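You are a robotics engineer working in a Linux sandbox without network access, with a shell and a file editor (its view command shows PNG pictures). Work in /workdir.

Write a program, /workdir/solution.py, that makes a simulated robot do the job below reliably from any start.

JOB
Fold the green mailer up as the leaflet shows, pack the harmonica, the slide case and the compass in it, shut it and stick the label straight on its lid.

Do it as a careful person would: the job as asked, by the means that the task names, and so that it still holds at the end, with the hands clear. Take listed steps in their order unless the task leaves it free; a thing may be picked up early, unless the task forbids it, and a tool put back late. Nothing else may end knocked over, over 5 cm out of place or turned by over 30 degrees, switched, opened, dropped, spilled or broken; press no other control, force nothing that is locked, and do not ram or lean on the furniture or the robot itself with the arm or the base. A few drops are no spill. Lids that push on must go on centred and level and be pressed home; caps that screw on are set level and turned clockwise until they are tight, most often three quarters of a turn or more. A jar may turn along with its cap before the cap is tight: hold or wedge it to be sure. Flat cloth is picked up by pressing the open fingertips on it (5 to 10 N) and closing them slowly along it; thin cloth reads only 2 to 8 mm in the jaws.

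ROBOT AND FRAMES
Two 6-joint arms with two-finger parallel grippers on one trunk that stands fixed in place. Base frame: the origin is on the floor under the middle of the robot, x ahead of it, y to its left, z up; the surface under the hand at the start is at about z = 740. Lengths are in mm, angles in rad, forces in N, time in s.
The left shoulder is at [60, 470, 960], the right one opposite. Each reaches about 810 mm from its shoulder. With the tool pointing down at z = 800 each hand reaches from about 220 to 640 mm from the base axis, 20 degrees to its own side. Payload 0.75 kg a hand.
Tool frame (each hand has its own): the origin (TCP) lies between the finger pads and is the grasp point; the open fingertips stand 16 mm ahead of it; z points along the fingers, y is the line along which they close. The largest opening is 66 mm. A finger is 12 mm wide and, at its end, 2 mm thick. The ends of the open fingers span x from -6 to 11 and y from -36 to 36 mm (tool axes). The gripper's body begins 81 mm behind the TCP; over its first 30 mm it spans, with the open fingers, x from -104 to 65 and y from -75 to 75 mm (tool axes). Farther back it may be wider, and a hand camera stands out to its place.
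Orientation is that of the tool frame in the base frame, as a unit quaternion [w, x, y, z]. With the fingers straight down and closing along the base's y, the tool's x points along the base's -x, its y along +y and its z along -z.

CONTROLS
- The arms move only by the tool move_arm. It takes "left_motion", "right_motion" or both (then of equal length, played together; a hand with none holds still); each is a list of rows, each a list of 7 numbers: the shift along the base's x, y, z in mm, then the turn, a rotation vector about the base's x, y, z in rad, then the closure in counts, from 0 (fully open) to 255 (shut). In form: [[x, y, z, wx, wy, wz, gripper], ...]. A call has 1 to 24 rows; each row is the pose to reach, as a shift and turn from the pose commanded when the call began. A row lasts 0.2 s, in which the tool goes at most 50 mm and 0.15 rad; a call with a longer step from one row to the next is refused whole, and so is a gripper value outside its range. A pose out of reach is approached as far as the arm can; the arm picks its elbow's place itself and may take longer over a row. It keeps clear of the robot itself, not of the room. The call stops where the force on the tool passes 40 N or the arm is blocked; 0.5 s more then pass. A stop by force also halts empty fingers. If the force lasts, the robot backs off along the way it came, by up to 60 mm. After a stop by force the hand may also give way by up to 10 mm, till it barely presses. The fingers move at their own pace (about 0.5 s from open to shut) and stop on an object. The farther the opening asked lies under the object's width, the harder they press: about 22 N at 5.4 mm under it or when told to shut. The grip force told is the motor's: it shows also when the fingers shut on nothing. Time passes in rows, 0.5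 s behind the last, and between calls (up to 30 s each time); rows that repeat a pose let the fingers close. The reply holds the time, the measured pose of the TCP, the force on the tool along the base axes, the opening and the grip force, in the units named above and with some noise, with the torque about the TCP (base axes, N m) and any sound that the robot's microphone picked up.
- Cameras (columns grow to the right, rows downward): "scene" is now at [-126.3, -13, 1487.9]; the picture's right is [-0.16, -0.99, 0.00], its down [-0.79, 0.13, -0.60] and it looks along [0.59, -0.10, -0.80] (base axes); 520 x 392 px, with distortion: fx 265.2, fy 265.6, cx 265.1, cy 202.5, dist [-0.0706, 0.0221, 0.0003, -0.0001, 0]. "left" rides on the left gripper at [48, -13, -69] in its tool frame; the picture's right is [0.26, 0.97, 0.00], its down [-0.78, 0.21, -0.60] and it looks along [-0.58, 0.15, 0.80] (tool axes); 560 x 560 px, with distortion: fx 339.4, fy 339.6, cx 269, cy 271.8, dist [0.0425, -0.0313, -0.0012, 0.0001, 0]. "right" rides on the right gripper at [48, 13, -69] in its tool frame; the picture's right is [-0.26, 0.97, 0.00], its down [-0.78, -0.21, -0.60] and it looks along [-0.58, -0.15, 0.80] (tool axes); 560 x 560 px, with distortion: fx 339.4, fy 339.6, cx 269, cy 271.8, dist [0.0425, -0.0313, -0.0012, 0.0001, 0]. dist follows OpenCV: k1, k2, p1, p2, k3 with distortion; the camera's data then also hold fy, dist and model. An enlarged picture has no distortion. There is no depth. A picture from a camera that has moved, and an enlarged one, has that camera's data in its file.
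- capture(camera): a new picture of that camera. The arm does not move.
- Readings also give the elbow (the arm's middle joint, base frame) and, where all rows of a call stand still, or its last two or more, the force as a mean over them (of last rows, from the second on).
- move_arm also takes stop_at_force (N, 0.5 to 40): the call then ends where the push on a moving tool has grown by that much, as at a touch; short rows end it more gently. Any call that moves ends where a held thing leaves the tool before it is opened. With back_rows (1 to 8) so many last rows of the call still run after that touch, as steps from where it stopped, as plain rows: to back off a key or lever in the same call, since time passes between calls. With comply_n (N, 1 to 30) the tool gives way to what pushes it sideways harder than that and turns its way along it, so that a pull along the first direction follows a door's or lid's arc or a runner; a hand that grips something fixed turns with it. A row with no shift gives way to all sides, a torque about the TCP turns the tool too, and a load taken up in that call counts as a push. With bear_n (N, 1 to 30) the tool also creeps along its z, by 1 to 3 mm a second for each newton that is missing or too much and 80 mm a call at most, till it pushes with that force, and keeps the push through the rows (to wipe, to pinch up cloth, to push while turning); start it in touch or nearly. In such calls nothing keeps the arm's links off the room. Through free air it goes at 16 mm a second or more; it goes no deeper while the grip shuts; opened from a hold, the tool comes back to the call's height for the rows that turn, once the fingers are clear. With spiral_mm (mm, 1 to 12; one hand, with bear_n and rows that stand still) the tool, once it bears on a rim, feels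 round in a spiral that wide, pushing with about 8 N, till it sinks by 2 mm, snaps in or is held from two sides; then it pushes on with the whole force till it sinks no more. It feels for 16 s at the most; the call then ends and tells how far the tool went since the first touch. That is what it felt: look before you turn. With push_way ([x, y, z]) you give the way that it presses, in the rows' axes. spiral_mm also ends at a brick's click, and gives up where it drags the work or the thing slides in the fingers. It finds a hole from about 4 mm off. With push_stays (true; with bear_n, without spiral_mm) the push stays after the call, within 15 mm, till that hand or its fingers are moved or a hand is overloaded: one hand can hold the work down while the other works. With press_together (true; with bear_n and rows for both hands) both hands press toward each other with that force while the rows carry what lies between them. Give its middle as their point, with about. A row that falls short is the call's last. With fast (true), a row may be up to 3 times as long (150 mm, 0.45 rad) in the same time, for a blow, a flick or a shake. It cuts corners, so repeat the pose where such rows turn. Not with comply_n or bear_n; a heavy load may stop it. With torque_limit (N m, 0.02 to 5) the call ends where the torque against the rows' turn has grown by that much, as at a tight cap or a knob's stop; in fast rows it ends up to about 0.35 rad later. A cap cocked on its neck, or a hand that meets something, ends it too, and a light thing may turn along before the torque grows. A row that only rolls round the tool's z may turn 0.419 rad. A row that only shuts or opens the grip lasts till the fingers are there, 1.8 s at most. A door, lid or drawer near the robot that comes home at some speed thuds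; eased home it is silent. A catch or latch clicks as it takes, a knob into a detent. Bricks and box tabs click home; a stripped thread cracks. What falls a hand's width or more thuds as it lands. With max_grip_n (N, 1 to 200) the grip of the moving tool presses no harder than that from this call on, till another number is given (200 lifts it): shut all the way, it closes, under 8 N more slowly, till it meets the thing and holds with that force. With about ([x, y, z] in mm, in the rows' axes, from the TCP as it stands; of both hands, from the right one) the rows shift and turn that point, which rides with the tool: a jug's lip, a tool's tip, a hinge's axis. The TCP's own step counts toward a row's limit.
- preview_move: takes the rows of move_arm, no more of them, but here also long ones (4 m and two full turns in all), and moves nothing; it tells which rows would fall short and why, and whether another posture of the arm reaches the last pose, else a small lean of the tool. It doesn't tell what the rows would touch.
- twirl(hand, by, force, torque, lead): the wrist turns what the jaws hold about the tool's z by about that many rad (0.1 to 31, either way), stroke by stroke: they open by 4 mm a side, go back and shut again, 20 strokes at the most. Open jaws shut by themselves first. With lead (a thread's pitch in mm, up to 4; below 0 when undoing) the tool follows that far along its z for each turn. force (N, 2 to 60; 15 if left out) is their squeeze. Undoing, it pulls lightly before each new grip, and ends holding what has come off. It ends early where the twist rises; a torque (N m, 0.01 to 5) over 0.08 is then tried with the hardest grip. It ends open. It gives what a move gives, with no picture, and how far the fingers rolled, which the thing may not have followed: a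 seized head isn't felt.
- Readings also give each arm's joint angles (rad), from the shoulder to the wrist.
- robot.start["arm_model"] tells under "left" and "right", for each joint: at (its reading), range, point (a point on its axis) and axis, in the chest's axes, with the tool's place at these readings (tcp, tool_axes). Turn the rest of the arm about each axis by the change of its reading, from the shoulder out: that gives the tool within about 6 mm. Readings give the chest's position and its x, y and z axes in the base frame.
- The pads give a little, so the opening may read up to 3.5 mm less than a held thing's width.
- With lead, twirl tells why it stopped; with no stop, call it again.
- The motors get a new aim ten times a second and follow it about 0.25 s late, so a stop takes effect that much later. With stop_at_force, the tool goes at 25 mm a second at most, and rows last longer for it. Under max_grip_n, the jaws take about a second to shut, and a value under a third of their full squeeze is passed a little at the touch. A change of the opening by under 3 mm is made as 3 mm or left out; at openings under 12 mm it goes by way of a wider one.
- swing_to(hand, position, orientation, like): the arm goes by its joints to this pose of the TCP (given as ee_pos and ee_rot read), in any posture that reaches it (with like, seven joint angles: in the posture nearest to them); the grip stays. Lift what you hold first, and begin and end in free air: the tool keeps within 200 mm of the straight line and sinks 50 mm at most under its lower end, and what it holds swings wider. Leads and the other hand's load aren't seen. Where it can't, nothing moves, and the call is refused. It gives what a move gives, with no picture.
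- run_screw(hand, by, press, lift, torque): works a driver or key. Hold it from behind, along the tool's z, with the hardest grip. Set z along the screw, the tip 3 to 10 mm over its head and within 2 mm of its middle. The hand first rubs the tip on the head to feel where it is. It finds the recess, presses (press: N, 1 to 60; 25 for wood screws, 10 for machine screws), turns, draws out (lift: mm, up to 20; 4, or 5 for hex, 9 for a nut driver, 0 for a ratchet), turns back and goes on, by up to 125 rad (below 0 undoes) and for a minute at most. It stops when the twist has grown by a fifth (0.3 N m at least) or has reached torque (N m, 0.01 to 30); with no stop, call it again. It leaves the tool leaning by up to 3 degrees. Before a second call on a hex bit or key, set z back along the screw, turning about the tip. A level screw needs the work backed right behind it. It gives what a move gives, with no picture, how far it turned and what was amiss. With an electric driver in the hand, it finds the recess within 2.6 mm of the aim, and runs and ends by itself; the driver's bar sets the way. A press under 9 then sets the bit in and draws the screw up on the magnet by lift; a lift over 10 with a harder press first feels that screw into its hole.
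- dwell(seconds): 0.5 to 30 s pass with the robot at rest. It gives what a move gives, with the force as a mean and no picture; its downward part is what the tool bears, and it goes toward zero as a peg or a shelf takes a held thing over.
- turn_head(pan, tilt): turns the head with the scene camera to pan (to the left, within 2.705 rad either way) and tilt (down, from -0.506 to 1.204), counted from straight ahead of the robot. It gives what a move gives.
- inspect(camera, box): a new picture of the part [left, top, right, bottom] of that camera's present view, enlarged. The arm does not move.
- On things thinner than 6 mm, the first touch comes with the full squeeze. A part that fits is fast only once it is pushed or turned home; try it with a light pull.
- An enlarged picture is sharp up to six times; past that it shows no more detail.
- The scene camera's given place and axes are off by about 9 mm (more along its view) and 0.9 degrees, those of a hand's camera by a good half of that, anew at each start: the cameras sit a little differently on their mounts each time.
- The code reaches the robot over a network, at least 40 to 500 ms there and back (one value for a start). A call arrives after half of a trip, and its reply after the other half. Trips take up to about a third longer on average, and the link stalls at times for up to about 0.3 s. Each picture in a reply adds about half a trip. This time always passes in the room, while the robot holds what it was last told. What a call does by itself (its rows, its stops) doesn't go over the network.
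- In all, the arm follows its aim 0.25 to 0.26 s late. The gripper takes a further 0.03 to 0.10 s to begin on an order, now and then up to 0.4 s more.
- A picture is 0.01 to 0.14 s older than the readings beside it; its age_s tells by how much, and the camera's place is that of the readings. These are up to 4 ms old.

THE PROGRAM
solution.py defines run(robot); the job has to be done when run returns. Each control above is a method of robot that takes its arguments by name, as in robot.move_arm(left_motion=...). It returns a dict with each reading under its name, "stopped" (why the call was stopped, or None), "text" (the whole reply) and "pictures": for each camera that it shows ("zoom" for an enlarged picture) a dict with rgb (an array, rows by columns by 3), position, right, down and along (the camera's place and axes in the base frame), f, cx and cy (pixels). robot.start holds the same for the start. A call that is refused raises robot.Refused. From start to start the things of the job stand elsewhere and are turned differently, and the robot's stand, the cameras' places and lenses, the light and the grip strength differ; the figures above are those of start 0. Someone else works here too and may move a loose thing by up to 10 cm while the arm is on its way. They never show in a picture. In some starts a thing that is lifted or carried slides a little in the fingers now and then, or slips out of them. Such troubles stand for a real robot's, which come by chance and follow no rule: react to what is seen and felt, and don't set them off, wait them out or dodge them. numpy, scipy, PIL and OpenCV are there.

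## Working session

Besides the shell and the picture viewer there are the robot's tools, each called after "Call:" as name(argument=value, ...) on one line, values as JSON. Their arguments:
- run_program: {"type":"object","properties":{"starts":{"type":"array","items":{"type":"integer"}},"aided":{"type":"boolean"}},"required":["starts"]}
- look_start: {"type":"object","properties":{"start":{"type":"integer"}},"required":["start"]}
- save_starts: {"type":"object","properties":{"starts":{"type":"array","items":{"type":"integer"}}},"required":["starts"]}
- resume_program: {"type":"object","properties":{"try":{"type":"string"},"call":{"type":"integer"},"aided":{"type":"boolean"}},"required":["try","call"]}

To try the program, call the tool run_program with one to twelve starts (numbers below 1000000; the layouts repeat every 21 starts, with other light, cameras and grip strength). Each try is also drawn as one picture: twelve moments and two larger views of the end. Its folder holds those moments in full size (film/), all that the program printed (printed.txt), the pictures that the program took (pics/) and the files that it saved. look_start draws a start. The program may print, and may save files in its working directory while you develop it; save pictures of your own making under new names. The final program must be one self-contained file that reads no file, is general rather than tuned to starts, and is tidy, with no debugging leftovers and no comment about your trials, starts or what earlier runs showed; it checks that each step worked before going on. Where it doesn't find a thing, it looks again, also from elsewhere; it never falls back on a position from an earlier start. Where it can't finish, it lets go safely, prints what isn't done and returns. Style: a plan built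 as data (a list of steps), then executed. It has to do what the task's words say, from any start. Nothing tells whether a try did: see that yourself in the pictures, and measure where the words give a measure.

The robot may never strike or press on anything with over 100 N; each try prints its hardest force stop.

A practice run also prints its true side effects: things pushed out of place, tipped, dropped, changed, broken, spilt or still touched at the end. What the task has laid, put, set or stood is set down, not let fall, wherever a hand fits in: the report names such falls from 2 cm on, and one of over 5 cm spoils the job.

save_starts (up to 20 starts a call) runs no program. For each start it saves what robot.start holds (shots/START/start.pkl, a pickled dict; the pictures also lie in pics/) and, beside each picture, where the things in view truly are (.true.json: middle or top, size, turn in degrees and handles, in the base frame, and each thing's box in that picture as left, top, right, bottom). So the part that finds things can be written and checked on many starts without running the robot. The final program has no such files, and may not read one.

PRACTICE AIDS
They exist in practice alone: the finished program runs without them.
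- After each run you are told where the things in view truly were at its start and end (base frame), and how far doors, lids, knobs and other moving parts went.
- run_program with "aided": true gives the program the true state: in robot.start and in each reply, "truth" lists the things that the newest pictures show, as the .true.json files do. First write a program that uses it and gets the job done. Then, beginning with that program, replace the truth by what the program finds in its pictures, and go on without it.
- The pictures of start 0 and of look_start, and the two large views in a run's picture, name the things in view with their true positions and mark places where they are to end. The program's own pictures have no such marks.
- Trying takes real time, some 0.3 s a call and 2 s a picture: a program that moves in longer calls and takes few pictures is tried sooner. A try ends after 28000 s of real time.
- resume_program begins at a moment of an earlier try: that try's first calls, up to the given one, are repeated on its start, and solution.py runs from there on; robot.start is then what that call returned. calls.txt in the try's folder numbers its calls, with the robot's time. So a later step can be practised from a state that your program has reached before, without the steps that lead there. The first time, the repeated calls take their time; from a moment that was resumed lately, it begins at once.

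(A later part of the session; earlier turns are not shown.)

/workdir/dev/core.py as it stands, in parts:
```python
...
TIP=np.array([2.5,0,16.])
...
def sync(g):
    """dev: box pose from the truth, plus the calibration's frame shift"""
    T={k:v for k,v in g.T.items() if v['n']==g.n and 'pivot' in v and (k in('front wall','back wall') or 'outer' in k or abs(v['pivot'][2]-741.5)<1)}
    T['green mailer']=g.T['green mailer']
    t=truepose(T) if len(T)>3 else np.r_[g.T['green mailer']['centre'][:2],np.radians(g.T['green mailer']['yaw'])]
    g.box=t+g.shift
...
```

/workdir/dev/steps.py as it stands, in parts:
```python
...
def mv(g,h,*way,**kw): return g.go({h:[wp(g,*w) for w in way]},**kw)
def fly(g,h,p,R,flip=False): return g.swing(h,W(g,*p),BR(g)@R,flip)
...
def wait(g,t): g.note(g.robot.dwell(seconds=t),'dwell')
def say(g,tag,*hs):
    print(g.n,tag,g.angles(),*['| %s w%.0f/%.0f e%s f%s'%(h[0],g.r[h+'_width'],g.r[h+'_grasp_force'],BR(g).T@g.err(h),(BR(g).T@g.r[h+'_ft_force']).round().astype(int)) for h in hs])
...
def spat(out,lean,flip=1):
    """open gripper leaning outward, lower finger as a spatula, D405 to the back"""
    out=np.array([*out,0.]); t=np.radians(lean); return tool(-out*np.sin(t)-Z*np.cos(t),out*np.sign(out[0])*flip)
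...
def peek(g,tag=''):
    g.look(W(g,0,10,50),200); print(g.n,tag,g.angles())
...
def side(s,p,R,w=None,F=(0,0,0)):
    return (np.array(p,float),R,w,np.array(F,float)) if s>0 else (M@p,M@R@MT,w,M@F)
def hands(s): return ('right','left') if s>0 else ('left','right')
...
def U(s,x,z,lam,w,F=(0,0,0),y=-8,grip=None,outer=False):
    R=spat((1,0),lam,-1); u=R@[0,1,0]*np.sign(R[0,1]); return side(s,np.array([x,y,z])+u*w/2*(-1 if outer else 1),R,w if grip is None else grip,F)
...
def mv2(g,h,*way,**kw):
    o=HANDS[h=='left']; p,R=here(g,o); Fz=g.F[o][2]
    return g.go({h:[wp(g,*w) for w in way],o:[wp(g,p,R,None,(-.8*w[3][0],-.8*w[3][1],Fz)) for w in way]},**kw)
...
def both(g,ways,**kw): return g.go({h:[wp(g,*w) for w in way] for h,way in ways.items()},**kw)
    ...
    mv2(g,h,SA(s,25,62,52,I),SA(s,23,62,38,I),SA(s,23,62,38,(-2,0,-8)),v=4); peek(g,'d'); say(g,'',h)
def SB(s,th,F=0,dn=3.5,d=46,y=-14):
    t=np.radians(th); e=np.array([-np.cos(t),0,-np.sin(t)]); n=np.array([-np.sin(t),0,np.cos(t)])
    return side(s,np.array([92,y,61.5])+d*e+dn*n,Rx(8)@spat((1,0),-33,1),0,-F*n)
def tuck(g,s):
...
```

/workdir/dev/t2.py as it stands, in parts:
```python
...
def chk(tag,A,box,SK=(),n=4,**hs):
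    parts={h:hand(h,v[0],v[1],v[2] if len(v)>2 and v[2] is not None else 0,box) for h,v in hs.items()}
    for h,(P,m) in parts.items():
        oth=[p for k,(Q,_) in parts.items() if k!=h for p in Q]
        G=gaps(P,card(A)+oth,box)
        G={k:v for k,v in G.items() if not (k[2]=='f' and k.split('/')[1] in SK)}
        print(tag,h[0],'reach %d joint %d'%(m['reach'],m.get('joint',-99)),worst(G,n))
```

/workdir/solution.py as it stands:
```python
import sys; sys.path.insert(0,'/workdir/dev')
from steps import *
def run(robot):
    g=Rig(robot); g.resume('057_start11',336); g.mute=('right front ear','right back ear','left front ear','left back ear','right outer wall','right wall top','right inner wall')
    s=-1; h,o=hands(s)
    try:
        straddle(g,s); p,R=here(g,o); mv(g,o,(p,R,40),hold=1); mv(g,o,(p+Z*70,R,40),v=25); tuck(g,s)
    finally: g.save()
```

```bash
cd /workdir; cat dev/model.py dev/t2.py dev/dry.py dev/blank.py dev/lg.py dev/sheet.py dev/opt.py
```

```text
from geo import *
import cv2
from scipy.spatial import ConvexHull
TH=1.4
def mir(p,s): return [(s*x,y) for x,y in p]
PANELS={'base':(None,None,None,[(-98,-56.5),(98,-56.5),(98,56.5),(-98,56.5)]),
 'F':('base',(0,-56.5),(0,-1),[(-96,-56.5),(96,-56.5),(96,-115.3),(-96,-115.3)]),
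 'B':('base',(0,56.5),(0,1),[(-96,56.5),(96,56.5),(96,115),(-96,115)]),
 'L':('B',(0,115),(0,1),[(-88,115),(88,115),(88,224.5),(-88,224.5)]),
 'T':('L',(0,224.5),(0,1),[(83,224.5),(83,254),(76,271),(59,278),(-59,278),(-76,271),(-83,254),(-83,224.5)])}
for c,s in (('r',1),('l',-1)):
    ear=[(95,60.5),(148,61),(148,97.8),(122.5,111.8),(95,113.8)]
    PANELS[c+'fe']=('F',(s*95,0),(s,0),[(s*x,-y) for x,y in ear]); PANELS[c+'be']=('B',(s*95,0),(s,0),mir(ear,s))
    PANELS[c+'o']=('base',(s*98.2,0),(s,0),mir([(98.2,-58),(156.2,-58),(156.2,58),(98.2,58)],s))
    PANELS[c+'t']=(c+'o',(s*156.2,0),(s,0),mir([(156.2,-54),(163,-54),(163,54),(156.2,54)],s))
    PANELS[c+'i']=(c+'t',(s*163,0),(s,0),mir([(163,-54),(220.5,-51),(220.5,51),(163,54)],s))
    PANELS[c+'w']=('L',(s*87,0),(s,0),mir([(87,118),(96,118.5),(105,123.5),(115,133.5),(126,147.5),(137,164),(137,201.5),(87,219)],s))
def frames(A):
    T={'base':(np.eye(3),np.zeros(3))}
    for k,(par,pt,out,_) in PANELS.items():
        if par is None: continue
        a=A.get(k,A.get(k[1:],0) if k[0] in 'rl' else 0)
        r=rv(np.cross([*out,0],[0,0,1])*np.radians(a)); c=np.array([*pt,TH]); R,t=T[par]
        T[k]=(R@r,R@(c-r@c)+t)
    return T
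def on(A,k,x,y,dz=0):
    R,t=frames(A)[k]; return R@[x,y,TH+dz]+t
class Hull:
    def __init__(s,V,step=7):
        s.V=np.array(V,float); h=ConvexHull(s.V); s.eq=np.unique(h.equations.round(5),axis=0)
        s.faces=[];E=set()
        for e in s.eq:
            i=np.nonzero(abs(s.V@e[:3]+e[3])<.05)[0]; c=s.V[i].mean(0); u=unit(s.V[i[0]]-c); v=np.cross(e[:3],u)
            i=i[np.argsort(np.arctan2((s.V[i]-c)@v,(s.V[i]-c)@u))]; s.faces.append(i)
            E|={tuple(sorted((a,b))) for a,b in zip(i,np.roll(i,1))}
        s.P=np.vstack([np.linspace(s.V[a],s.V[b],int(np.linalg.norm(s.V[a]-s.V[b])/step)+2) for a,b in E])
        s.c=s.V.mean(0); s.r=np.linalg.norm(s.V-s.c,axis=1).max()
    def d(s,X): return (X@s.eq[:,:3].T+s.eq[:,3]).max(1)
def boxv(x,y,z): return [(a,b,c) for a in x for b in y for c in z]
def octa(c,r): return [np.array(c)+r*np.array(v) for v in boxv((-1,1),(-.5,.5),(-.5,.5))+boxv((-.5,.5),(-1,1),(-.5,.5))+boxv((-.5,.5),(-.5,.5),(-1,1))]
PH={k:Hull([(x,y,z) for x,y in v[3] for z in (0,2*TH)]) for k,v in PANELS.items()}
def finger(s): return Hull(boxv((-3.5,8.5),(0,2*s),(16,))+boxv((-28,28),(8*s,26*s),(-54,))+boxv((-20,20),(8*s,26*s),(-81,)),5)
PARTS={'f+':finger(1),'f-':finger(-1),'rail':Hull(boxv((-22,20),(-75,75),(-105,-81))),'body':Hull(boxv((-28,28),(-35,35),(-225,-105)),12),
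 'd405':Hull(boxv((-125,-68),(-21,21),(-142,-92))),'brk':Hull(boxv((-68,-25),(-15,15),(-135,-110))),'cam':Hull(octa((0,0,0),15)),'arm':Hull(boxv((-28,28),(-30,30),(0,300)),15)}
TIP=np.array([2.5,0,16.])
def toW(box): return rv([0,0,box[2]]),np.array([box[0],box[1],740.])
BOX=(365,0,-np.pi/2)
def hand(h,p,R,w,box=BOX):
    """p: tip centre in the box frame, w: opening. returns parts and the arm's margins"""
    o=np.asarray(p,float)-R@TIP; out=[]
    for k,H in PARTS.items():
        if k=='arm': continue
        d={'f+':[0,w/2,0],'f-':[0,-w/2,0],'cam':[49,-13 if h=='left' else 13,-78]}.get(k,[0,0,0])
        out.append((h[0]+':'+k,H,R,o+R@d))
    Rb,tb=toW(box); q,d=ik(h,Rb@o+tb,Rb@R); m={'reach':595-d}
    if q is not None:
        q=q[0]; m['joint']=np.degrees(np.minimum(q-LO,HI-q).min()); m['q']=np.degrees(q)
        _,_,P,_=fk(h,q,True); wr=Rb.T@(P[4]-tb); el=Rb.T@(P[2]-tb)
        out.append((h[0]+':arm',PARTS['arm'],tool(el-wr,np.cross(el-wr,[0,0,1])),wr))
    return out,m
def card(A): return [(k,PH[k],R,t) for k,(R,t) in frames(A).items()]
def dist(a,b,cut=40):
    _,H,R,t=a;_,G,S,u=b
    if np.linalg.norm(R@H.c+t-S@G.c-u)>H.r+G.r+cut: return cut
    return min(cut,G.d((H.P@R.T+t-u)@S).min(),H.d((G.P@S.T+u-t)@R).min())
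def gaps(parts,others=(),box=BOX,skip=(),cut=40):
    out={}; Rb,tb=toW(box)
    for a in parts:
        X=a[1].P@a[2].T+a[3]; Xw=X@Rb.T+tb
        if a[0][2]!='f': out[a[0]+'/table']=X[:,2].min()
        out[a[0]+'/robot']=np.maximum(Xw[:,0]-180,Xw[:,2]-885).min()
        for b in others:
            k=a[0]+'/'+b[0]
            if not any(s in k for s in skip): out[k]=dist(a,b,cut)
    return out
def worst(g,n=3): return ' '.join('%s=%d'%(k,g[k]) for k in sorted(g,key=g.get)[:n] if g[k]<40)
def render(objs,az=-90,el=45,size=(400,330),scale=.85,centre=(0,20,60),title=''):
    a,e=np.radians([az,el]); v=np.array([np.cos(a)*np.cos(e),np.sin(a)*np.cos(e),np.sin(e)]); r=np.array([-np.sin(a),np.cos(a),0]); u=np.cross(v,r)
    W,Hh=size; im=np.full((Hh,W,3),235,np.uint8); Z=np.full((Hh,W),-1e9); gx,gy=np.meshgrid(np.arange(W),np.arange(Hh))
    for name,H,R,t in objs:
        V=H.V@R.T+t-centre; S=np.c_[W/2+V@r*scale,Hh/2-V@u*scale]
        col=np.array((70,170,60) if ':' not in name else (200,120,90) if name[0]=='l' else (90,110,210))
        for f,eq in zip(H.faces,H.eq):
            n=R@eq[:3]
            if n@v<1e-3: continue
            m=np.zeros((Hh,W),np.uint8); cv2.fillConvexPoly(m,np.int32(S[f].round()),1); cv2.polylines(m,[np.int32(S[f].round())],True,2)
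            z=(n@V[f[0]]-(n@r)*(gx-W/2)/scale-(n@u)*(Hh/2-gy)/scale)/(n@v); z=np.clip(z,(V[f]@v).min(),(V[f]@v).max())
            k=(m>0)&(z>Z); Z[k]=z[k]; im[k]=col*(.55+.45*abs(n@unit([.3,-.5,.8]))); im[k&(m==2)]=col*.35
    cv2.putText(im,title,(3,12),0,.4,(0,0,0),1); return im
def grid(ims,cols,out='/workdir/pics/a.png'):
    ims=ims+[ims[0]*0]*(-len(ims)%cols);cv2.imwrite(out,np.vstack([np.hstack(ims[i:i+cols]) for i in range(0,len(ims),cols)]))
def ln(az,tilt,yaxis):
    a,t,y=np.radians([az,tilt,yaxis])
    return tool(-np.array([np.cos(a)*np.sin(t),np.sin(a)*np.sin(t),np.cos(t)]),[np.cos(y),np.sin(y),0])
import sys; sys.path.insert(0,'/workdir/dev')
from steps import *
import model
from model import hand,gaps,card,worst
def chk(tag,A,box,SK=(),n=4,**hs):
    parts={h:hand(h,v[0],v[1],v[2] if len(v)>2 and v[2] is not None else 0,box) for h,v in hs.items()}
    for h,(P,m) in parts.items():
        oth=[p for k,(Q,_) in parts.items() if k!=h for p in Q]
        G=gaps(P,card(A)+oth,box)
        G={k:v for k,v in G.items() if not (k[2]=='f' and k.split('/')[1] in SK)}
        print(tag,h[0],'reach %d joint %d'%(m['reach'],m.get('joint',-99)),worst(G,n))
"""dry run of solution.py against a perfect robot: reach, joint ends, keep-out"""
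import sys,runpy,pickle,traceback; sys.path.insert(0,'/workdir/dev')
import core,steps,model
from core import *
class Fake:
    class Refused(Exception): pass
    def __init__(s): s.start=pickle.load(open('/workdir/shots/11/start.pkl','rb')); s.start={k:v for k,v in s.start.items() if k not in('truth',)}; s.q=None
    def bind(s,g):
        s.g=g; s.q={h:g.qd[h].copy() for h in HANDS}; s.p={h:g.cmd[h] for h in HANDS}; s.w={h:66. for h in HANDS}; s.worst={}
    def check(s,h,q):
        m=np.degrees(np.minimum(q-LO,HI-q)); p,R=fk(h,q+s.g.off[h]); ko=99;tb=99
        for k,H in model.PARTS.items():
            if k in('arm','f+','f-'): continue
            X=(H.V+([49,-13*SIDE[h],-78] if k=='cam' else 0))@R.T+p; ko=min(ko,np.maximum(X[:,0]-180,X[:,2]-885).min()); tb=min(tb,X[:,2].min()-740)
        d=ik(h,*fk(h,q))[1]
        for name,v,lim in (('joint%d'%(m.argmin()+1),m.min(),5),('reach',595-d,8),('keepout',ko,4),('table',tb,5)):
            if v<lim:
                fr=[f for f in traceback.extract_stack() if f.filename.endswith(('steps.py','solution.py')) and f.name not in('mv','fly','shift','hold','unhold','park')][-1]
                k='%s:%d %s %s'%(fr.name,fr.lineno,h,name); s.worst[k]=min(v,s.worst.get(k,99))
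    def reply(s):
        r={'text':'','stopped':None,'pictures':{}}
        for h in HANDS:
            p,R=fk(h,s.q[h]); r.update({h+'_ee_pos':p,h+'_ee_rot':R2q(R),h+'_joint angles':np.insert(s.q[h],2,0),h+'_width':s.w[h],h+'_grasp_force':0,h+'_ft_force':np.zeros(3)})
        return r
    def move_arm(s,**a):
        for h in HANDS:
            p0,R0=s.p[h]
            for row in a.get(h+'_motion',[]):
                s.p[h]=(p0+row[:3],rv(row[3:6])@R0); q=ik1(h,*s.p[h],s.q[h])
                if abs(q-s.q[h]).max()>1: print('JUMP',h,np.degrees(s.q[h]),np.degrees(q))
                s.q[h]=q; s.check(h,q); s.w[h]=66*(1-row[6]/255)
        return s.reply()
    def swing_to(s,hand,position,orientation,like):
        s.p[hand]=(np.array(position),q2R(orientation)); s.q[hand]=ik1(hand,*s.p[hand],np.delete(like,2)); s.check(hand,s.q[hand]); return s.reply()
    def dwell(s,seconds): return s.reply()
f=Fake()
for name in('resume','restore'):
    def wrap(fn):
        def w(s,*a): fn(s,*a); f.bind(s); s.r.update(f.reply())
        return w
    setattr(Rig,name,wrap(getattr(Rig,name)))
Rig.save=Rig.look=Rig.cap=Rig.zoom=Rig.settle=lambda *a,**k:None
steps.ang=lambda *a:50
steps.sync=steps.say=steps.see=steps.peek=lambda *a,**k:None
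try: runpy.run_path('/workdir/solution.py')['run'](f)
except Exception: print(''.join(traceback.format_exc().splitlines(True)[-14:]))
for k,v in f.worst.items(): print(k,int(v))
print('dry done')
from geo import *
import cv2
from scipy.ndimage import map_coordinates
from scipy.optimize import least_squares
HALF=[(0,-104.5),(6,-106),(10,-110.5),(11,-115.3),(96,-115.3),(96,-113.8),(122.5,-111.8),(148,-97.8),(148,-63.5),(145,-60.5),(130,-60.5),None,(150,-58),(158,-58),(158,-54),(220.5,-51),(220.5,51),(158,54),(158,58),(150,58),None,(145,60.5),(148,63.5),(148,97.8),(122.5,111.8),(104,113.2),None,(105,123.5),(115,133.5),(126,147.5),(137,164),(137,201.5),(89,218),(88.5,225.5),(83,226),(83,254),(81,263.5),(76,271),(68.5,276),(59,278),(0,278)]
def samples(step=4.,half=HALF):
    P=[];N=[]
    for sg in (1,-1):
        for a,b in zip(half[:-1],half[1:]):
            if a is None or b is None: continue
            a=np.array(a,float);b=np.array(b,float);L=np.linalg.norm(b-a)
            if L<6: continue
            t=(b-a)/L;n=np.array([t[1],-t[0]]);k=max(1,int((L-3)/step))
            for s in (np.arange(k)+.5)/k*(L-3)+1.5:
                P.append((a+t*s)*[sg,1]);N.append(n*[sg,1])
    return np.array(P),np.array(N)
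POLY=np.array([p for p in HALF if p]+[(-p[0],p[1]) for p in HALF[::-1] if p],float)
PS,NS=samples()
def greenness(rgb):
    f=rgb.astype(np.float32); return f[...,1]-(f[...,0]+f[...,2])/2
def greenmask(rgb):
    f=cv2.GaussianBlur(rgb.astype(np.float32),(0,0),1.0)
    return (f[...,1]-(f[...,0]+f[...,2])/2)/(f.mean(-1)+8)>0.24
def moved(p,d,about):
    """camera turned by d[:3] about a point and shifted by d[3:]"""
    r=rv(d[:3]);R=r@camR(p);q=dict(p);q['position']=r@(np.asarray(p['position'])-about)+about+d[3:]
    q['right'],q['down'],q['along']=R.T;return q
def B2W(pose,xy,z=742.8):
    c,s=np.cos(pose[2]),np.sin(pose[2])
    return np.stack([pose[0]+c*xy[...,0]-s*xy[...,1],pose[1]+s*xy[...,0]+c*xy[...,1],np.full(xy.shape[:-1],z)],-1)
def edges(p,X,X2,G,V,rad):
    u=project(p,X);t=project(p,X2)-u;t/=np.linalg.norm(t,axis=1)[:,None]
    front=((X-p['position'])@camR(p))[:,2]>20
    H,W=G.shape
    return u,t,front&(u[:,0]>3)&(u[:,0]<W-4)&(u[:,1]>3)&(u[:,1]<H-4)
def fitcam(p,pose,rads=(60,40,25,12,6,3,3),prior=(0.08,15)):
    X=B2W(pose,PS);Tn=B2W(pose,PS+np.c_[-NS[:,1],NS[:,0]]*.5);Xo=B2W(pose,PS+NS*.5)
    G=cv2.GaussianBlur(greenness(p['rgb']),(0,0),0.7);V=cv2.GaussianBlur(p['rgb'].astype(np.float32).mean(-1),(0,0),1)
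    m=greenmask(p['rgb']); lev=np.median(G[m]); vg=np.median(V[m])
    dark=cv2.morphologyEx(((V<0.75*vg)&~m).astype(np.uint8),cv2.MORPH_OPEN,np.ones((11,11)));dark=cv2.dilate(dark,np.ones((11,11))).astype(np.float32)
    d=np.zeros(6);c0=np.asarray(p['position'],float);q=p
    for rad in rads:
        u,t,ok=edges(q,X,Tn,G,V,rad); n=np.c_[t[:,1],-t[:,0]]; n*=np.sign(((project(q,Xo)-u)*n).sum(1))[:,None]
        s=np.arange(-rad-2,rad+2.01,.5);pts=u[:,None]+s[None,:,None]*n[:,None]
        g=map_coordinates(G,[pts[...,1],pts[...,0]],order=1,mode='nearest');dk=map_coordinates(dark,[pts[...,1],pts[...,0]],order=0,cval=1)
        gr=(g[:,:-4]-g[:,4:])*(dk[:,2:-2]==0);k=np.argmax(gr*(1-.3*np.abs(s[2:-2])/rad),1);i=np.arange(len(k));k=np.clip(k,1,gr.shape[1]-2)
        a,b,c=gr[i,k-1],gr[i,k],gr[i,k+1];off=s[2:-2][k]+.5*np.clip(.5*(a-c)/np.minimum(a-2*b+c,-1e-6),-1,1)
        ok&=b>0.2*lev;tgt=u+off[:,None]*n
        if ok.sum()<12: return None
        sc=max(.5,rad/8)
        def f(d):
            r=((project(moved(p,d,c0),X[ok])-tgt[ok])*n[ok]).sum(1)/sc
            return np.r_[np.sign(r)*np.sqrt(np.log1p(r*r)),d[:3]/prior[0],d[3:]/prior[1]]
        sol=least_squares(f,d,x_scale=[.01]*3+[2]*3);d=sol.x;q=moved(p,d,c0)
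    res=((project(q,X)-tgt)*n).sum(1)
    cov=np.linalg.inv(sol.jac.T@sol.jac)
    return dict(cam=q,d=d,ok=ok,res=res,X=X,tgt=tgt,n=n,cov=cov)
def draw(p,pose):
    im=p['rgb'][...,::-1].copy()
    X=B2W(pose,PS);ok=((X-p['position'])@camR(p))[:,2]>20
    for u in project(p,X[ok]):
        if abs(u).max()<2000: cv2.circle(im,(int(u[0]*4),int(u[1]*4)),4,(0,0,255),-1,cv2.LINE_AA,2)
    return im
def truepose(T):
    ref={'front wall':(0,-56.5),'back wall':(0,56.5),'left outer wall':(-98.2,0),'right outer wall':(98.2,0),'left wall top':(-156.2,0),'right wall top':(156.2,0),'left inner wall':(-163,0),'right inner wall':(163,0),'left front ear':(-95,-86.5),'right front ear':(95,-86.5),'left back ear':(-95,86.5),'right back ear':(95,86.5)}
    A=np.array([v for k,v in ref.items() if k in T]);Bv=np.array([T[k]['pivot'][:2] for k in ref if k in T])
    t=T['green mailer']
    return least_squares(lambda x:(B2W(x,A)[:,:2]-Bv).ravel(),[*t['centre'][:2],np.radians(t['yaw'])]).x
"""lg.py run a b [hand]: log of calls"""
import sys; sys.path.insert(0,'/workdir/dev')
from steps import *
run,a,b=sys.argv[1],int(sys.argv[2]),int(sys.argv[3]); hs=sys.argv[4:] or ['right']
for e in pickle.load(open('/workdir/runs/%s/log.pkl'%run,'rb')):
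    if a<=e['n']<=b and e['tag'] in('move','dwell'):
        g=Rig.__new__(Rig); g.__dict__.update(e['state']); g.r=e
        print(e['n'],'%.0f'%e['time'],*['| %s goal%s e%s f%s w%.0f/%.0f rot%s'%(h[0],B(g,g.goal[h][0]).round(),BR(g).T@g.err(h),(BR(g).T@g.r[h+'_ft_force']).round().astype(int),e[h+'_width'],e[h+'_grasp_force'],np.degrees(BR(g).T@logR(g.tip(h)[1]@g.goal[h][1].T))) for h in hs])
import cv2,numpy as np,glob,sys,os
# usage: sheet.py out cols scale files...
def sheet(out,cols,scale,files):
    ims=[]
    for f in files:
        im=cv2.imread(f); im=cv2.resize(im,None,fx=scale,fy=scale,interpolation=cv2.INTER_AREA if scale<1 else cv2.INTER_CUBIC)
        cv2.putText(im,os.path.basename(f)[:-4],(3,14),0,0.5,(0,255,255),1); ims.append(im)
    H=max(i.shape[0] for i in ims);W=max(i.shape[1] for i in ims)
    rows=-(-len(ims)//cols);S=np.zeros((rows*H,cols*W,3),np.uint8)
    for k,im in enumerate(ims): S[k//cols*H:k//cols*H+im.shape[0],k%cols*W:k%cols*W+im.shape[1]]=im
    cv2.imwrite(out,S)
if __name__=='__main__': sheet(sys.argv[1],int(sys.argv[2]),float(sys.argv[3]),sys.argv[4:])
from model import *
from scipy.optimize import minimize
def score(g,m,cap=15):
    v=np.array(list(g.values())+[m['reach']/2,m.get('joint',-20)])
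    return np.sum(np.maximum(0,cap-v)**2)
def search(f,lo,hi,n=150,keep=3,x0=None,seed=0,it=120):
    rng=np.random.default_rng(seed);lo,hi=np.array(lo,float),np.array(hi,float)
    X=rng.uniform(lo,hi,(n,len(lo))); 
    if x0 is not None: X=np.vstack([X,x0]) if n else np.array([x0])
    v=[f(x) for x in X];out=[]
    for i in np.argsort(v)[:keep]:
        s=minimize(f,X[i],method='Nelder-Mead',bounds=list(zip(lo,hi)),options=dict(maxfev=it,initial_simplex=np.clip(np.vstack([X[i],X[i]+np.diag((hi-lo)*.06*np.where(X[i]>(lo+hi)/2,-1,1))]),lo,hi)));out.append((s.fun,s.x))
    return sorted(out,key=lambda a:a[0])
def ori(az,tilt,roll):
    """body leans by tilt toward az; roll 0 = D405 on the upper side"""
    return Rz(az)@Ry(tilt)@tool([0,0,-1],[0,-1,0])@Rz(roll)
```

```bash
cd /workdir; cat > dev/t1.py <<'E'
from t2 import *
def SB2(s,th,lam,fw,yaw,fl,dn=3.5,d=46,y=-9):
    t=np.radians(th); e=np.array([-np.cos(t),0,-np.sin(t)]); n=np.array([-np.sin(t),0,np.cos(t)])
    return side(s,np.array([92,y,61.5])+d*e+dn*n,Rz(yaw)@Rx(fw)@spat((1,0),lam,fl),0)
for s,box in((-1,(367,-66,-np.pi/2)),(1,(370,10,-np.pi/2))):
  h,o=hands(s); c='rl'[s<0]; d='lr'[s<0]
  for lam,fw,yaw in((-33,8,0),(-27,8,0),(-30,4,0),(-30,8,-8),(-30,8,8),(-30,14,0)):
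    A={'F':88,'B':88,'fe':88,'be':88,c+'o':90,c+'t':68,c+'i':112}
    if s<0: A.update({'ro':90,'rt':80,'ri':100})
    chk('s%d %d %d %d'%(s,lam,fw,yaw),A,box,SK=(c+'i',c+'o',c+'t',c+'fe',c+'be'),**{o:SB2(s,90,lam,fw,yaw,1),h:U(s,101,23,62,38,y=10,outer=True)})
E
python dev/t1.py; ls runs/057_start11/pics | tail -5
```

```text
s-1 -33 8 0 r reach 132 joint 9 r:f-/l:f-=2 r:f-/l:f+=9 r:f+/F=10 r:f+/base=10
s-1 -33 8 0 l reach 179 joint 26 l:f-/r:f-=2 l:f+/r:f-=9 l:f+/r:f+=14 l:f+/base=17
s-1 -27 8 0 r reach 117 joint 27 r:f-/l:f-=1 r:f-/l:f+=9 r:f+/F=10 r:f+/base=10
s-1 -27 8 0 l reach 179 joint 26 l:f-/r:f-=1 l:f+/r:f-=9 l:f+/r:f+=14 l:f-/r:f+=15
s-1 -30 4 0 r reach 117 joint 19 r:f-/l:f-=0 r:f-/l:f+=9 r:cam/L=10 r:f+/base=11
s-1 -30 4 0 l reach 179 joint 26 l:f-/r:f-=0 l:f+/r:f-=9 l:f+/r:f+=14 l:f-/r:f+=17
s-1 -30 8 -8 r reach 118 joint 8 r:f-/l:f-=0 r:cam/L=7 r:f-/l:f+=9 r:f+/base=10
s-1 -30 8 -8 l reach 179 joint 26 l:f-/r:f-=0 l:f+/r:f-=9 l:f+/r:f+=13 l:f-/r:f+=15
s-1 -30 8 8 r reach 129 joint 28 r:rail/F=1 r:f-/l:f-=3 r:f+/F=3 r:f-/l:f+=10
s-1 -30 8 8 l reach 179 joint 26 l:f-/r:f-=3 l:f+/r:f-=10 l:f+/r:f+=14 l:f-/r:f+=17
s-1 -30 14 0 r reach 135 joint 27 r:f+/F=4 r:f-/l:f-=5 r:f-/F=6 r:rail/F=9
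s-1 -30 14 0 l reach 179 joint 26 l:f-/r:f-=5 l:f+/r:f-=10 l:f+/r:f+=13 l:f-/r:f+=16
s1 -33 8 0 l reach 84 joint 20 l:f+/r:f+=2 l:f+/r:f-=9 l:f-/F=10 l:f-/base=10
s1 -33 8 0 r reach 208 joint 29 r:f+/l:f+=2 r:f-/l:f+=9 r:f-/l:f-=14 r:f-/base=17
s1 -27 8 0 l reach 68 joint 19 l:f+/r:f+=1 l:f+/r:f-=9 l:f-/F=10 l:f-/base=10
s1 -27 8 0 r reach 208 joint 29 r:f+/l:f+=1 r:f-/l:f+=9 r:f-/l:f-=14 r:f+/l:f-=15
s1 -30 4 0 l reach 69 joint 18 l:f+/r:f+=0 l:f+/r:f-=9 l:cam/L=10 l:f-/base=11
s1 -30 4 0 r reach 208 joint 29 r:f+/l:f+=0 r:f-/l:f+=9 r:f-/l:f-=14 r:f+/l:f-=17
s1 -30 8 -8 l reach 70 joint 18 l:f+/r:f+=0 l:cam/L=7 l:f+/r:f-=9 l:f-/base=10
s1 -30 8 -8 r reach 208 joint 29 r:f+/l:f+=0 r:f-/l:f+=9 r:f-/l:f-=13 r:f+/l:f-=15
s1 -30 8 8 l reach 79 joint 20 l:rail/F=1 l:f+/r:f+=3 l:f-/F=3 l:f+/r:f-=10
s1 -30 8 8 r reach 208 joint 29 r:f+/l:f+=3 r:f-/l:f+=10 r:f-/l:f-=14 r:f+/l:f-=17
s1 -30 14 0 l reach 86 joint 21 l:f-/F=4 l:f+/r:f+=5 l:f+/F=6 l:rail/F=9
s1 -30 14 0 r reach 208 joint 29 r:f+/l:f+=5 r:f-/l:f+=10 r:f-/l:f-=13 r:f+/l:f-=16
432_zoom.png
434_zoom.json
434_zoom.png
436_zoom.json
436_zoom.png
```

```bash
cd /workdir; sed -i 's/def SB(s,th,F=0,dn=3.5,d=46,y=-14):/def SB(s,th,F=0,dn=3.5,d=46,y=-12):/; s/Rx(8)@spat((1,0),-33,1),0,-F\*n)/Rx(8)@spat((1,0),-29,1),0,-F*n)/' dev/steps.py; python dev/dry.py
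```

```text
both:307 left table -14
dry done
```

Call:
resume_program(try="057_start11", call=336, aided=true)

```text
start 11: the program ran to its end; ended at 1000 s after 27 calls; force stops 0; side effects: ml box lid is still touched; ml box left side is still touched; ml box left roll is still touched; ml box left inner is still touched; picture: runs/058_start11/film.png
truly, at the start (base frame, mm): green mailer middle [356.0, -4.0, 741.0], turned -90.0 degrees; harmonica middle [379.0, -297.0, 757.0], turned 5.0 degrees; green mailer inside top [360.0, -4.0, 743.0], turned -90.0 degrees; slide case middle [365.0, -468.0, 756.0], turned 6.0 degrees; compass middle [402.0, -382.0, 756.0], turned -18.0 degrees; label middle [367.0, 372.0, 815.0], turned -97.0 degrees; green mailer front wall middle [271.0, -4.0, 741.0], turned to 0.0 degrees (shut 90.0, open 0.0); green mailer left front ear middle [272.0, 116.0, 741.0], turned to -0.0 degrees (shut 90.0, open 0.0); green mailer left outer wall middle [357.0, 123.0, 741.0], turned to -0.0 degrees (shut 90.0, open 0.0); green mailer right front ear middle [271.0, -123.0, 741.0], turned to -0.0 degrees (shut 90.0, open 0.0); green mailer back wall middle [442.0, -5.0, 741.0], turned to -0.0 degrees (shut 90.0, open 0.0); green mailer right outer wall middle [355.0, -132.0, 741.0], turned to -0.0 degrees (shut 90.0, open 0.0); green mailer left wall top middle [357.0, 156.0, 741.0], turned to 0.0 degrees (shut 90.0, open 0.0); green mailer left back ear middle [441.0, 115.0, 741.0], turned to 0.0 degrees (shut 90.0, open 0.0); green mailer right wall top middle [355.0, -164.0, 741.0], turned to 0.0 degrees (shut 90.0, open 0.0); green mailer left inner wall middle [357.0, 187.0, 741.0], turned to 0.0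 degrees (shut 90.0, open 0.0)
truly, at the end (base frame, mm): green mailer middle [309.0, -47.0, 745.0], turned -118.0 degrees; harmonica middle [378.0, -297.0, 757.0], turned 5.0 degrees; slide case middle [365.0, -468.0, 756.0], turned 6.0 degrees; compass middle [402.0, -382.0, 756.0], turned -18.0 degrees; label middle [367.0, 372.0, 815.0], turned -97.0 degrees; green mailer left inner wall middle [351.0, 32.0, 774.0], turned to 99.0 degrees (shut 90.0, open 0.0); green mailer left outer wall middle [356.0, 41.0, 771.0], turned to 89.2 degrees (shut 90.0, open 0.0); green mailer left back ear middle [384.0, 22.0, 770.0], turned to 89.4 degrees (shut 90.0, open 0.0); green mailer left wall top middle [355.0, 39.0, 801.0], turned to 73.3 degrees (shut 90.0, open 0.0); green mailer left front ear middle [326.0, 53.0, 770.0], turned to 89.4 degrees (shut 90.0, open 0.0); green mailer front wall middle [259.0, -20.0, 774.0], turned to 88.3 degrees (shut 90.0, open 0.0); green mailer left lid wing middle [422.0, 20.0, 854.0], turned to -1.1 degrees (shut 90.0, open 0.0); green mailer back wall middle [361.0, -74.0, 774.0], turned to 87.1 degrees (shut 90.0, open 0.0); green mailer lid middle [371.0, -75.0, 857.0], turned to -5.3 degrees (shut 90.0, open 0.0); green mailer right inner wall middle [267.0, -127.0, 779.0], turned to 99.7 degrees (shut 90.0, open 0.0); green mailer right front ear middle [237.0, -115.0, 777.0], turned to 89.5 degrees (shut 90.0, open 0.0)
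truly, parts that move: green mailer front wall turns from 90 (shut) to 0 (open) degrees: 0 at the start, 0 to 88.3 on the way, 88.3 at the end; green mailer left front ear turns from 90 (shut) to 0 (open) degrees: -0 at the start, -0 to 91.9 on the way, 89.4 at the end; green mailer left outer wall turns from 90 (shut) to 0 (open) degrees: -0 at the start, -0 to 90.5 on the way, 89.2 at the end; green mailer right front ear turns from 90 (shut) to 0 (open) degrees: -0 at the start, -0 to 90 on the way, 89.5 at the end; green mailer back wall turns from 90 (shut) to 0 (open) degrees: -0 at the start, -0 to 90.7 on the way, 87.1 at the end; green mailer right outer wall turns from 90 (shut) to 0 (open) degrees: -0 at the start, -0 to 90.4 on the way, 89.6 at the end; green mailer left wall top turns from 90 (shut) to 0 (open) degrees: 0 at the start, 0 to 73.3 on the way, 73.3 at the end; green mailer left back ear turns from 90 (shut) to 0 (open) degrees: 0 at the start, 0 to 90.1 on the way, 89.4 at the end
340 b box 366,-66,741,-90/0 lo=75 lt=5 li=44
342 c box 366,-66,741,-90/0 lo=90 lt=8 li=53
344 d box 366,-67,741,-90/0 lo=83 lt=15 li=113
344  box 366,-67,741,-90/0 lo=83 lt=15 li=113 | l w40/5 e[ 0.2 -0.4  1.9] f[ 3  4 12]
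348  box 366,-67,742,-90/0 F=88 lo=83 B=91 lt=15 li=114
351 60 box 366,-60,742,-91/0 F=88 lo=85 B=91 lt=6 li=124
351  box 366,-60,742,-91/0 F=88 lo=85 B=91 lt=6 li=124 | r w0/20 e[2.4 3.4 4. ] f[18 -7 12] | l w40/6 e[-4.9 -0.5 -3.4] f[-5  2 10]
353 90 box 305,-34,753,-127/10 F=88 lo=90 B=91 lt=24 li=135 L=-5
353  box 305,-34,753,-127/10 F=88 lo=90 B=91 lt=24 li=135 L=-5 | r w0/19 e[ -2.8 -10.5   0.3] f[ 26 -10   4] | l w45/6 e[0.7 7.  2.5] f[-17   7  -3]
354 press 6 box 302,-33,751,-127/9 F=88 lo=90 B=90 lt=27 li=134 L=-6 | r w0/19 e[ -6.9 -16.1   0.2] f[ 5 -5  3] | l w42/10 e[2.4 5.8 8. ] f[-1  7 14]
355  box 302,-33,751,-127/9 F=88 lo=90 B=90 lt=27 li=133 L=-6
356 press 12 box 302,-34,750,-126/8 F=88 lo=90 B=90 lt=28 li=133 L=-6 | r w0/19 e[ -6.8 -16.8  -0.4] f[ 1 -5  2] | l w42/11 e[1.8 4.9 7.4] f[ 0  9 18]
357  box 302,-35,749,-126/8 F=88 lo=90 B=90 lt=28 li=133 L=-6
358 press 18 box 304,-38,747,-124/6 F=88 lo=90 B=90 lt=31 li=132 L=-5 | r w0/19 e[ -5.7 -17.4  -3.8] f[ 2 -4  1] | l w42/12 e[1.3 1.1 5.8] f[-2  4 21]
359  box 304,-39,747,-123/5 F=88 lo=90 B=90 lt=31 li=132 L=-5
360 press 24 box 306,-43,744,-121/2 F=88 lo=90 B=90 lt=36 li=130 L=-9 | r w0/19 e[ -5.  -17.5  -4.8] f[ 1 -5  0] | l w43/12 e[ 1.4 -2.8  3.6] f[-1  4 24]
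361  box 306,-43,743,-121/2 F=88 lo=90 B=90 lt=37 li=129 L=-9
362 press 30 box 309,-47,745,-118/2 F=88 lo=89 B=87 lt=73 li=99 L=-5 | r w0/20 e[ -5.2 -16.4  -4.6] f[-1 -3  0] | l w43/13 e[ 0.2 -6.5 -1.2] f[ 2  5 27]
363  box 309,-47,745,-118/2 F=88 lo=89 B=87 lt=73 li=99 L=-5
```

```bash
cd /workdir; grep -v "^  \[" runs/057_start11/printed.txt | cut -c1-150 | head -40; ls runs/058_start11/pics/*zoom.png | tail -12; python dev/sheet.py pics/a.png 3 0.6 $(ls runs/058_start11/pics/*zoom.png | tail -11 | awk 'NR==1||NR==2||NR==3||NR==5||NR==6||NR==11')
```

```text
320 table box 367,-68,741,-90/0 lfe=92 | l w66/0 e[-0.4 -1.4  0.3] f[-2 -2 17]
321 edge box 365,-64,742,-90/0 lbe=88 | l w66/0 e[-0.7 -2.1  0.5] f[-22  -7  10]
322 lift box 365,-69,741,-90/0 lfe=92 lt=15 lbe=88 li=52 | l w66/0 e[-1.6 -1.6 -3.8] f[-8 -3  4]
323  box 365,-69,741,-90/0 lfe=92 lt=15 lbe=88 li=53
326 pried box 365,-69,741,-90/0 F=88 lt=4 li=30
329 15/40 box 366,-66,742,-90/0 lfe=92 lo=11 lt=9 li=43
331 39/58 box 366,-65,742,-90/0 lfe=92 lt=13 li=55
333 76/76 box 366,-66,741,-90/0 lfe=92 lo=75 lt=15 li=70
333  box 366,-66,741,-90/0 lfe=92 lo=75 lt=15 li=70 | l w20/0 e[-0.3  0.   0.4] f[-5 -4  2]
336 off box 366,-66,741,-90/0 lo=33 lt=2 li=34
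340 b box 366,-66,741,-90/0 lfe=92 lo=71 lt=7 li=52
342 c box 366,-66,741,-90/0 lfe=92 lo=90 lt=12 lbe=90 li=69
344 d box 366,-66,741,-90/0 lfe=92 lo=90 lt=14 lbe=90 li=93
344  box 366,-66,741,-90/0 lfe=92 lo=90 lt=14 lbe=90 li=93 | l w48/0 e[2.6 1.5 5.1] f[-9 -4  4]
346 35 box 366,-68,741,-90/0 lfe=90 lo=89 lt=11 lbe=90 li=134
346  box 366,-68,741,-90/0 lfe=90 lo=89 lt=11 lbe=90 li=134 | l w33/1 e[2.4 1.1 3.8] f[-9 -3  5]
348 w24 box 365,-67,742,-89/0 lfe=90 lo=90 lt=25 lbe=90 li=135
350 shut box 364,-67,742,-89/0 lfe=90 lo=90 lt=58 lbe=90 li=122
350  box 364,-67,742,-89/0 lfe=90 lo=90 lt=58 lbe=90 li=122 | l w9/22 e[ 1.1 -2.7 -3.4] f[13  5 -1]
352 down box 364,-67,741,-89/0 lfe=90 lo=90 lt=59 lbe=90 li=120
353 roll -2 box 364,-67,741,-89/0 lfe=90 lo=90 lt=61 lbe=90 li=119 | l w8/21 e[ 1.5 -3.1 -3.3] f[-2 -2  6]
354  box 364,-67,741,-89/0 lfe=90 lo=90 lt=61 lbe=90 li=119
355 roll -8 box 364,-67,741,-89/0 lfe=90 lo=90 lt=61 lbe=90 li=118 | l w10/25 e[ 1.1 -3.  -3.2] f[-11  -6   8]
356  box 364,-67,741,-89/0 lfe=90 lo=90 lt=61 lbe=90 li=118
357 roll -14 box 365,-68,742,-89/0 lfe=90 lo=90 lt=62 lbe=90 li=118 | l w15/25 e[-0.7 -2.5 -1.7] f[-14  -8   8]
358  box 365,-68,742,-89/0 lfe=90 lo=90 lt=62 lbe=90 li=118
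runs/058_start11/pics/414_zoom.png
runs/058_start11/pics/419_zoom.png
runs/058_start11/pics/421_zoom.png
runs/058_start11/pics/423_zoom.png
runs/058_start11/pics/427_zoom.png
runs/058_start11/pics/430_zoom.png
runs/058_start11/pics/432_zoom.png
runs/058_start11/pics/434_zoom.png
runs/058_start11/pics/436_zoom.png
runs/058_start11/pics/438_zoom.png
runs/058_start11/pics/440_zoom.png
runs/058_start11/pics/442_zoom.png
```

View /workdir/pics/a.png

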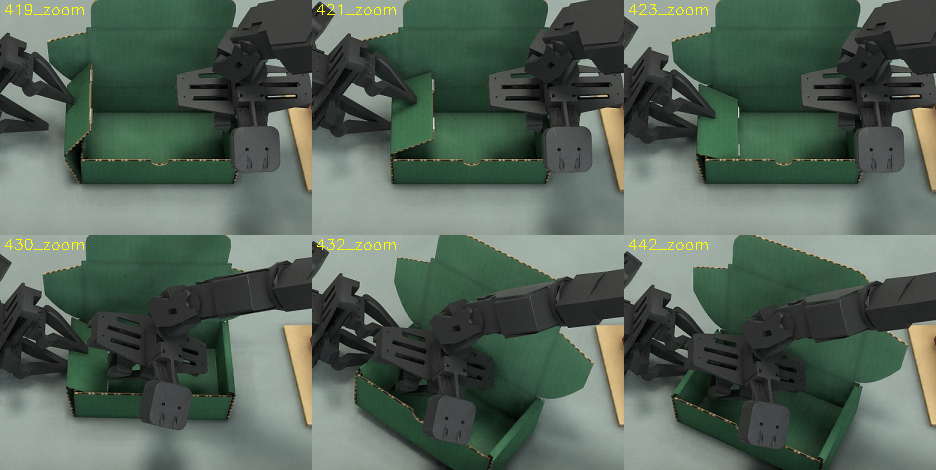

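```bash
cd /workdir
cat >> dev/steps.py <<'E'
def SA(s,z,lam,w,F=(0,0,0),x=101): return U(s,x,z,lam,w,F,y=0,outer=True)
def straddle(g,s):
    h,o=hands(s); I=(-2,0,0)
    def P(x,z,lam,w,F=I): return U(s,x,z,lam,w,F,y=0)
    fly(g,h,*P(225,130,54,0)[:2]); sync(g)
    mv(g,h,P(220,110,54,64,(0,0,0)),P(205,68,54,64,(0,0,0)),v=20)
    mv2(g,h,P(165,70,55,66),P(135,78,56,66),P(105,82,57,66),v=9); peek(g,'b')
    mv2(g,h,SA(s,27,60,66,I),v=6); peek(g,'c')
    mv2(g,h,SA(s,25,60,52,I),SA(s,23,60,42,I),v=4); peek(g,'d'); wait(g,8)
    mv2(g,h,SA(s,40,60,42,I),SA(s,54,60,22,I),v=4); peek(g,'e'); say(g,'',h)
    mv2(g,h,SA(s,51,60,18,(-4,0,0)),SA(s,51,60,18,(-4,0,-10)),v=4); peek(g,'f'); say(g,'',h)
def SB(s,th,F=0,dn=3.5,d=46,y=0):
    t=np.radians(th); e=np.array([-np.cos(t),0,-np.sin(t)]); n=np.array([-np.sin(t),0,np.cos(t)])
    c=[np.interp(th,(40,90),(96,92)),y,np.interp(th,(40,90),(65,62))]
    return side(s,np.array(c)+d*e+dn*n,Rx(12)@spat((1,0),-29,1),0,-F*n)
def tuck(g,s):
    h,o=hands(s)
    fly(g,o,*SB(s,0,dn=70)[:2]); peek(g); sync(g)
    mv(g,o,SB(s,-10,dn=20),SB(s,0),v=15); mv(g,o,SB(s,15,1),SB(s,30,1),SB(s,45,2),v=6); peek(g,'45'); say(g,'',o,h)
    for th,F in ((60,3),(75,5),(90,8)):
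        both(g,{o:[SB(s,th,F)],h:[SA(s,50,60,18,(-3-F*.8,0,-10))]},v=3); peek(g,str(th)); say(g,'',o,h)
    for F in (16,22,28,33):
        r=both(g,{o:[SB(s,90,8)],h:[SA(s,48,60,17,(-9,0,-F))]},v=3,hold=1); say(g,'press %d'%F,o,h); peek(g)
        if 'click' in r['text']: break
E
cat > dev/t1.py <<'E'
from t2 import *
for s,box in((-1,(367,-66,-np.pi/2)),(1,(370,10,-np.pi/2))):
  h,o=hands(s); c='rl'[s<0]
  A={'F':88,'B':88,'fe':88,'be':88,c+'o':90,c+'t':68,c+'i':112}
  if s<0: A.update({'ro':90,'rt':80,'ri':100})
  chk('s%d'%s,A,box,SK=(c+'i',c+'o',c+'t',c+'fe',c+'be'),**{o:SB(s,90),h:SA(s,48,60,17)})
E
python dev/t1.py; python dev/dry.py
```

```text
s-1 r reach 124 joint 27 r:f-/l:f-=7 r:f+/base=11 r:cam/L=11 r:f-/base=11
s-1 l reach 191 joint 30 l:f-/r:f-=7 l:f+/r:f-=12 l:f+/r:f+=26 l:f-/r:f+=26
s1 l reach 76 joint 19 l:f+/r:f+=7 l:f-/base=11 l:cam/L=11 l:f+/base=11
s1 r reach 221 joint 33 r:f+/l:f+=7 r:f-/l:f+=12 r:f-/l:f-=26 r:f+/l:f-=26
both:307 left table 4
dry done
```

Call:
resume_program(try="057_start11", call=336, aided=true)

```text
start 11: the program ran to its end; ended at 1015 s after 34 calls; force stops 0; side effects: ml box left side is still touched; ml box left roll is still touched; ml box left inner is still touched; picture: runs/059_start11/film.png
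truly, at the start (base frame, mm): green mailer middle [356.0, -4.0, 741.0], turned -90.0 degrees; harmonica middle [379.0, -297.0, 757.0], turned 5.0 degrees; green mailer inside top [360.0, -4.0, 743.0], turned -90.0 degrees; slide case middle [365.0, -468.0, 756.0], turned 6.0 degrees; compass middle [402.0, -382.0, 756.0], turned -18.0 degrees; label middle [367.0, 372.0, 815.0], turned -97.0 degrees; green mailer front wall middle [271.0, -4.0, 741.0], turned to 0.0 degrees (shut 90.0, open 0.0); green mailer left front ear middle [272.0, 116.0, 741.0], turned to -0.0 degrees (shut 90.0, open 0.0); green mailer left outer wall middle [357.0, 123.0, 741.0], turned to -0.0 degrees (shut 90.0, open 0.0); green mailer right front ear middle [271.0, -123.0, 741.0], turned to -0.0 degrees (shut 90.0, open 0.0); green mailer back wall middle [442.0, -5.0, 741.0], turned to -0.0 degrees (shut 90.0, open 0.0); green mailer right outer wall middle [355.0, -132.0, 741.0], turned to -0.0 degrees (shut 90.0, open 0.0); green mailer left wall top middle [357.0, 156.0, 741.0], turned to 0.0 degrees (shut 90.0, open 0.0); green mailer left back ear middle [441.0, 115.0, 741.0], turned to 0.0 degrees (shut 90.0, open 0.0); green mailer right wall top middle [355.0, -164.0, 741.0], turned to 0.0 degrees (shut 90.0, open 0.0); green mailer left inner wall middle [357.0, 187.0, 741.0], turned to 0.0 degrees (shut 90.0, open 0.0)
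truly, at the end (base frame, mm): green mailer middle [361.0, -62.0, 742.0], turned -88.0 degrees; harmonica middle [378.0, -297.0, 757.0], turned 5.0 degrees; green mailer inside top [365.0, -62.0, 744.0], turned -88.0 degrees; slide case middle [365.0, -468.0, 756.0], turned 6.0 degrees; compass middle [402.0, -382.0, 756.0], turned -18.0 degrees; label middle [367.0, 372.0, 815.0], turned -97.0 degrees; green mailer left wall top middle [359.0, 34.0, 800.0], turned to 81.0 degrees (shut 90.0, open 0.0); green mailer left inner wall middle [359.0, 30.0, 772.0], turned to 99.4 degrees (shut 90.0, open 0.0); green mailer left outer wall middle [359.0, 37.0, 771.0], turned to 89.7 degrees (shut 90.0, open 0.0); green mailer left front ear middle [327.0, 33.0, 770.0], turned to 89.5 degrees (shut 90.0, open 0.0); green mailer left back ear middle [390.0, 34.0, 769.0], turned to 89.5 degrees (shut 90.0, open 0.0); green mailer left lid wing middle [414.0, 49.0, 855.0], turned to -1.1 degrees (shut 90.0, open 0.0); green mailer front wall middle [305.0, -63.0, 771.0], turned to 89.2 degrees (shut 90.0, open 0.0); green mailer back wall middle [418.0, -60.0, 771.0], turned to 90.7 degrees (shut 90.0, open 0.0); green mailer lid middle [417.0, -59.0, 855.0], turned to -0.2 degrees (shut 90.0, open 0.0); green mailer right inner wall middle [364.0, -153.0, 774.0], turned to 99.7 degrees (shut 90.0, open 0.0)
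truly, parts that move: green mailer front wall turns from 90 (shut) to 0 (open) degrees: 0 at the start, 0 to 89.2 on the way, 89.2 at the end; green mailer left front ear turns from 90 (shut) to 0 (open) degrees: -0 at the start, -0 to 91.8 on the way, 89.5 at the end; green mailer left outer wall turns from 90 (shut) to 0 (open) degrees: -0 at the start, -0 to 90.6 on the way, 89.7 at the end; green mailer right front ear turns from 90 (shut) to 0 (open) degrees: -0 at the start, -0 to 90 on the way, 89.5 at the end; green mailer back wall turns from 90 (shut) to 0 (open) degrees: -0 at the start, -0 to 90.7 on the way, 90.7 at the end; green mailer right outer wall turns from 90 (shut) to 0 (open) degrees: -0 at the start, -0 to 90.4 on the way, 89.6 at the end; green mailer left wall top turns from 90 (shut) to 0 (open) degrees: 0 at the start, 0 to 81 on the way, 81 at the end; green mailer left back ear turns from 90 (shut) to 0 (open) degrees: 0 at the start, 0 to 90.2 on the way, 89.5 at the end
340 b box 366,-66,741,-90/0 lo=75 lt=5 li=44
342 c box 366,-66,741,-90/0 lo=90 lt=8 li=54
344 d box 366,-67,741,-90/0 lo=88 lt=14 li=89
347 e box 366,-67,741,-90/0 lo=88 lt=5 li=60
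347  box 366,-67,741,-90/0 lo=88 lt=5 li=60 | l w22/0 e[ 1.2 -1.9 -0.3] f[ 3  4 -4]
349 f box 365,-66,742,-90/0 lo=88 lt=13 li=99
349  box 365,-66,742,-90/0 lo=88 lt=13 li=99 | l w20/3 e[-0.2 -3.9 -2.1] f[0 2 8]
353  box 365,-66,741,-90/0 F=88 lo=88 B=91 lt=13 li=107
356 45 box 365,-65,742,-89/0 F=88 lo=87 B=91 lt=12 li=125
356  box 365,-65,742,-89/0 F=88 lo=87 B=91 lt=12 li=125 | r w0/0 e[-0.8 -1.2 -0.8] f[ 9 -5  5] | l w20/3 e[-1.2 -5.5 -4.8] f[-1  2  8]
358 60 box 366,-64,747,-89/3 F=88 lo=90 B=91 lt=12 li=140
358  box 366,-64,747,-89/3 F=88 lo=90 B=91 lt=12 li=140 | r w0/0 e[-3.6 -1.1 -0.6] f[ 9 -7  5] | l w20/4 e[-0.6 -4.6 -4.7] f[2 7 1]
360 75 box 368,-61,741,-88/0 F=88 lo=90 B=91 lt=28 li=134
360  box 368,-61,741,-88/0 F=88 lo=90 B=91 lt=28 li=134 | r w0/0 e[-1.5  0.   0.6] f[15 -6  8] | l w21/7 e[-0.7 -4.2 -4.5] f[-6  2  2]
362 90 box 365,-63,742,-90/0 F=88 lo=90 B=91 lt=50 li=126
362  box 365,-63,742,-90/0 F=88 lo=90 B=91 lt=50 li=126 | r w0/0 e[ 0.2 -0.2 -0. ] f[17 -4  4] | l w21/6 e[-0.3 -4.2 -4.3] f[-11   1  -1]
363 press 16 box 363,-63,741,-89/0 F=88 lo=90 B=91 lt=59 li=120 | r w0/0 e[-2.7 -3.8 -1.7] f[ 9 -2  1] | l w21/10 e[ 1.1 -7.5 -3. ] f[-3  3 15]
364  box 363,-63,741,-89/0 F=88 lo=90 B=91 lt=60 li=120
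365 press 22 box 363,-63,741,-89/0 F=88 lo=90 B=91 lt=61 li=119 | r w0/0 e[-3.2 -3.9 -1.8] f[12 -2  0] | l w21/10 e[ 0.8 -7.7 -3.4] f[-1  5 21]
366  box 363,-63,741,-89/0 F=88 lo=90 B=91 lt=61 li=118
367 press 28 box 363,-62,742,-89/0 F=88 lo=90 B=91 lt=69 li=111 | r w0/0 e[-3.6 -4.8 -2.8] f[ 8 -1 -1] | l w22/12 e[ 0.2 -8.6 -4.2] f[ 1  6 22]
368  box 363,-62,742,-89/0 F=88 lo=90 B=91 lt=72 li=108
  [369] heard: click, click
369 press 33 box 361,-62,742,-89/0 F=89 lo=90 B=91 lt=81 li=100 | r w0/0 e[-4.4 -6.1 -3.9] f[ 7 -2 -2] | l w23/13 e[ -0.9 -10.   -5.8] f[ 3  7 26]
370  box 361,-62,742,-89/0 F=89 lo=90 B=91 lt=81 li=100
```

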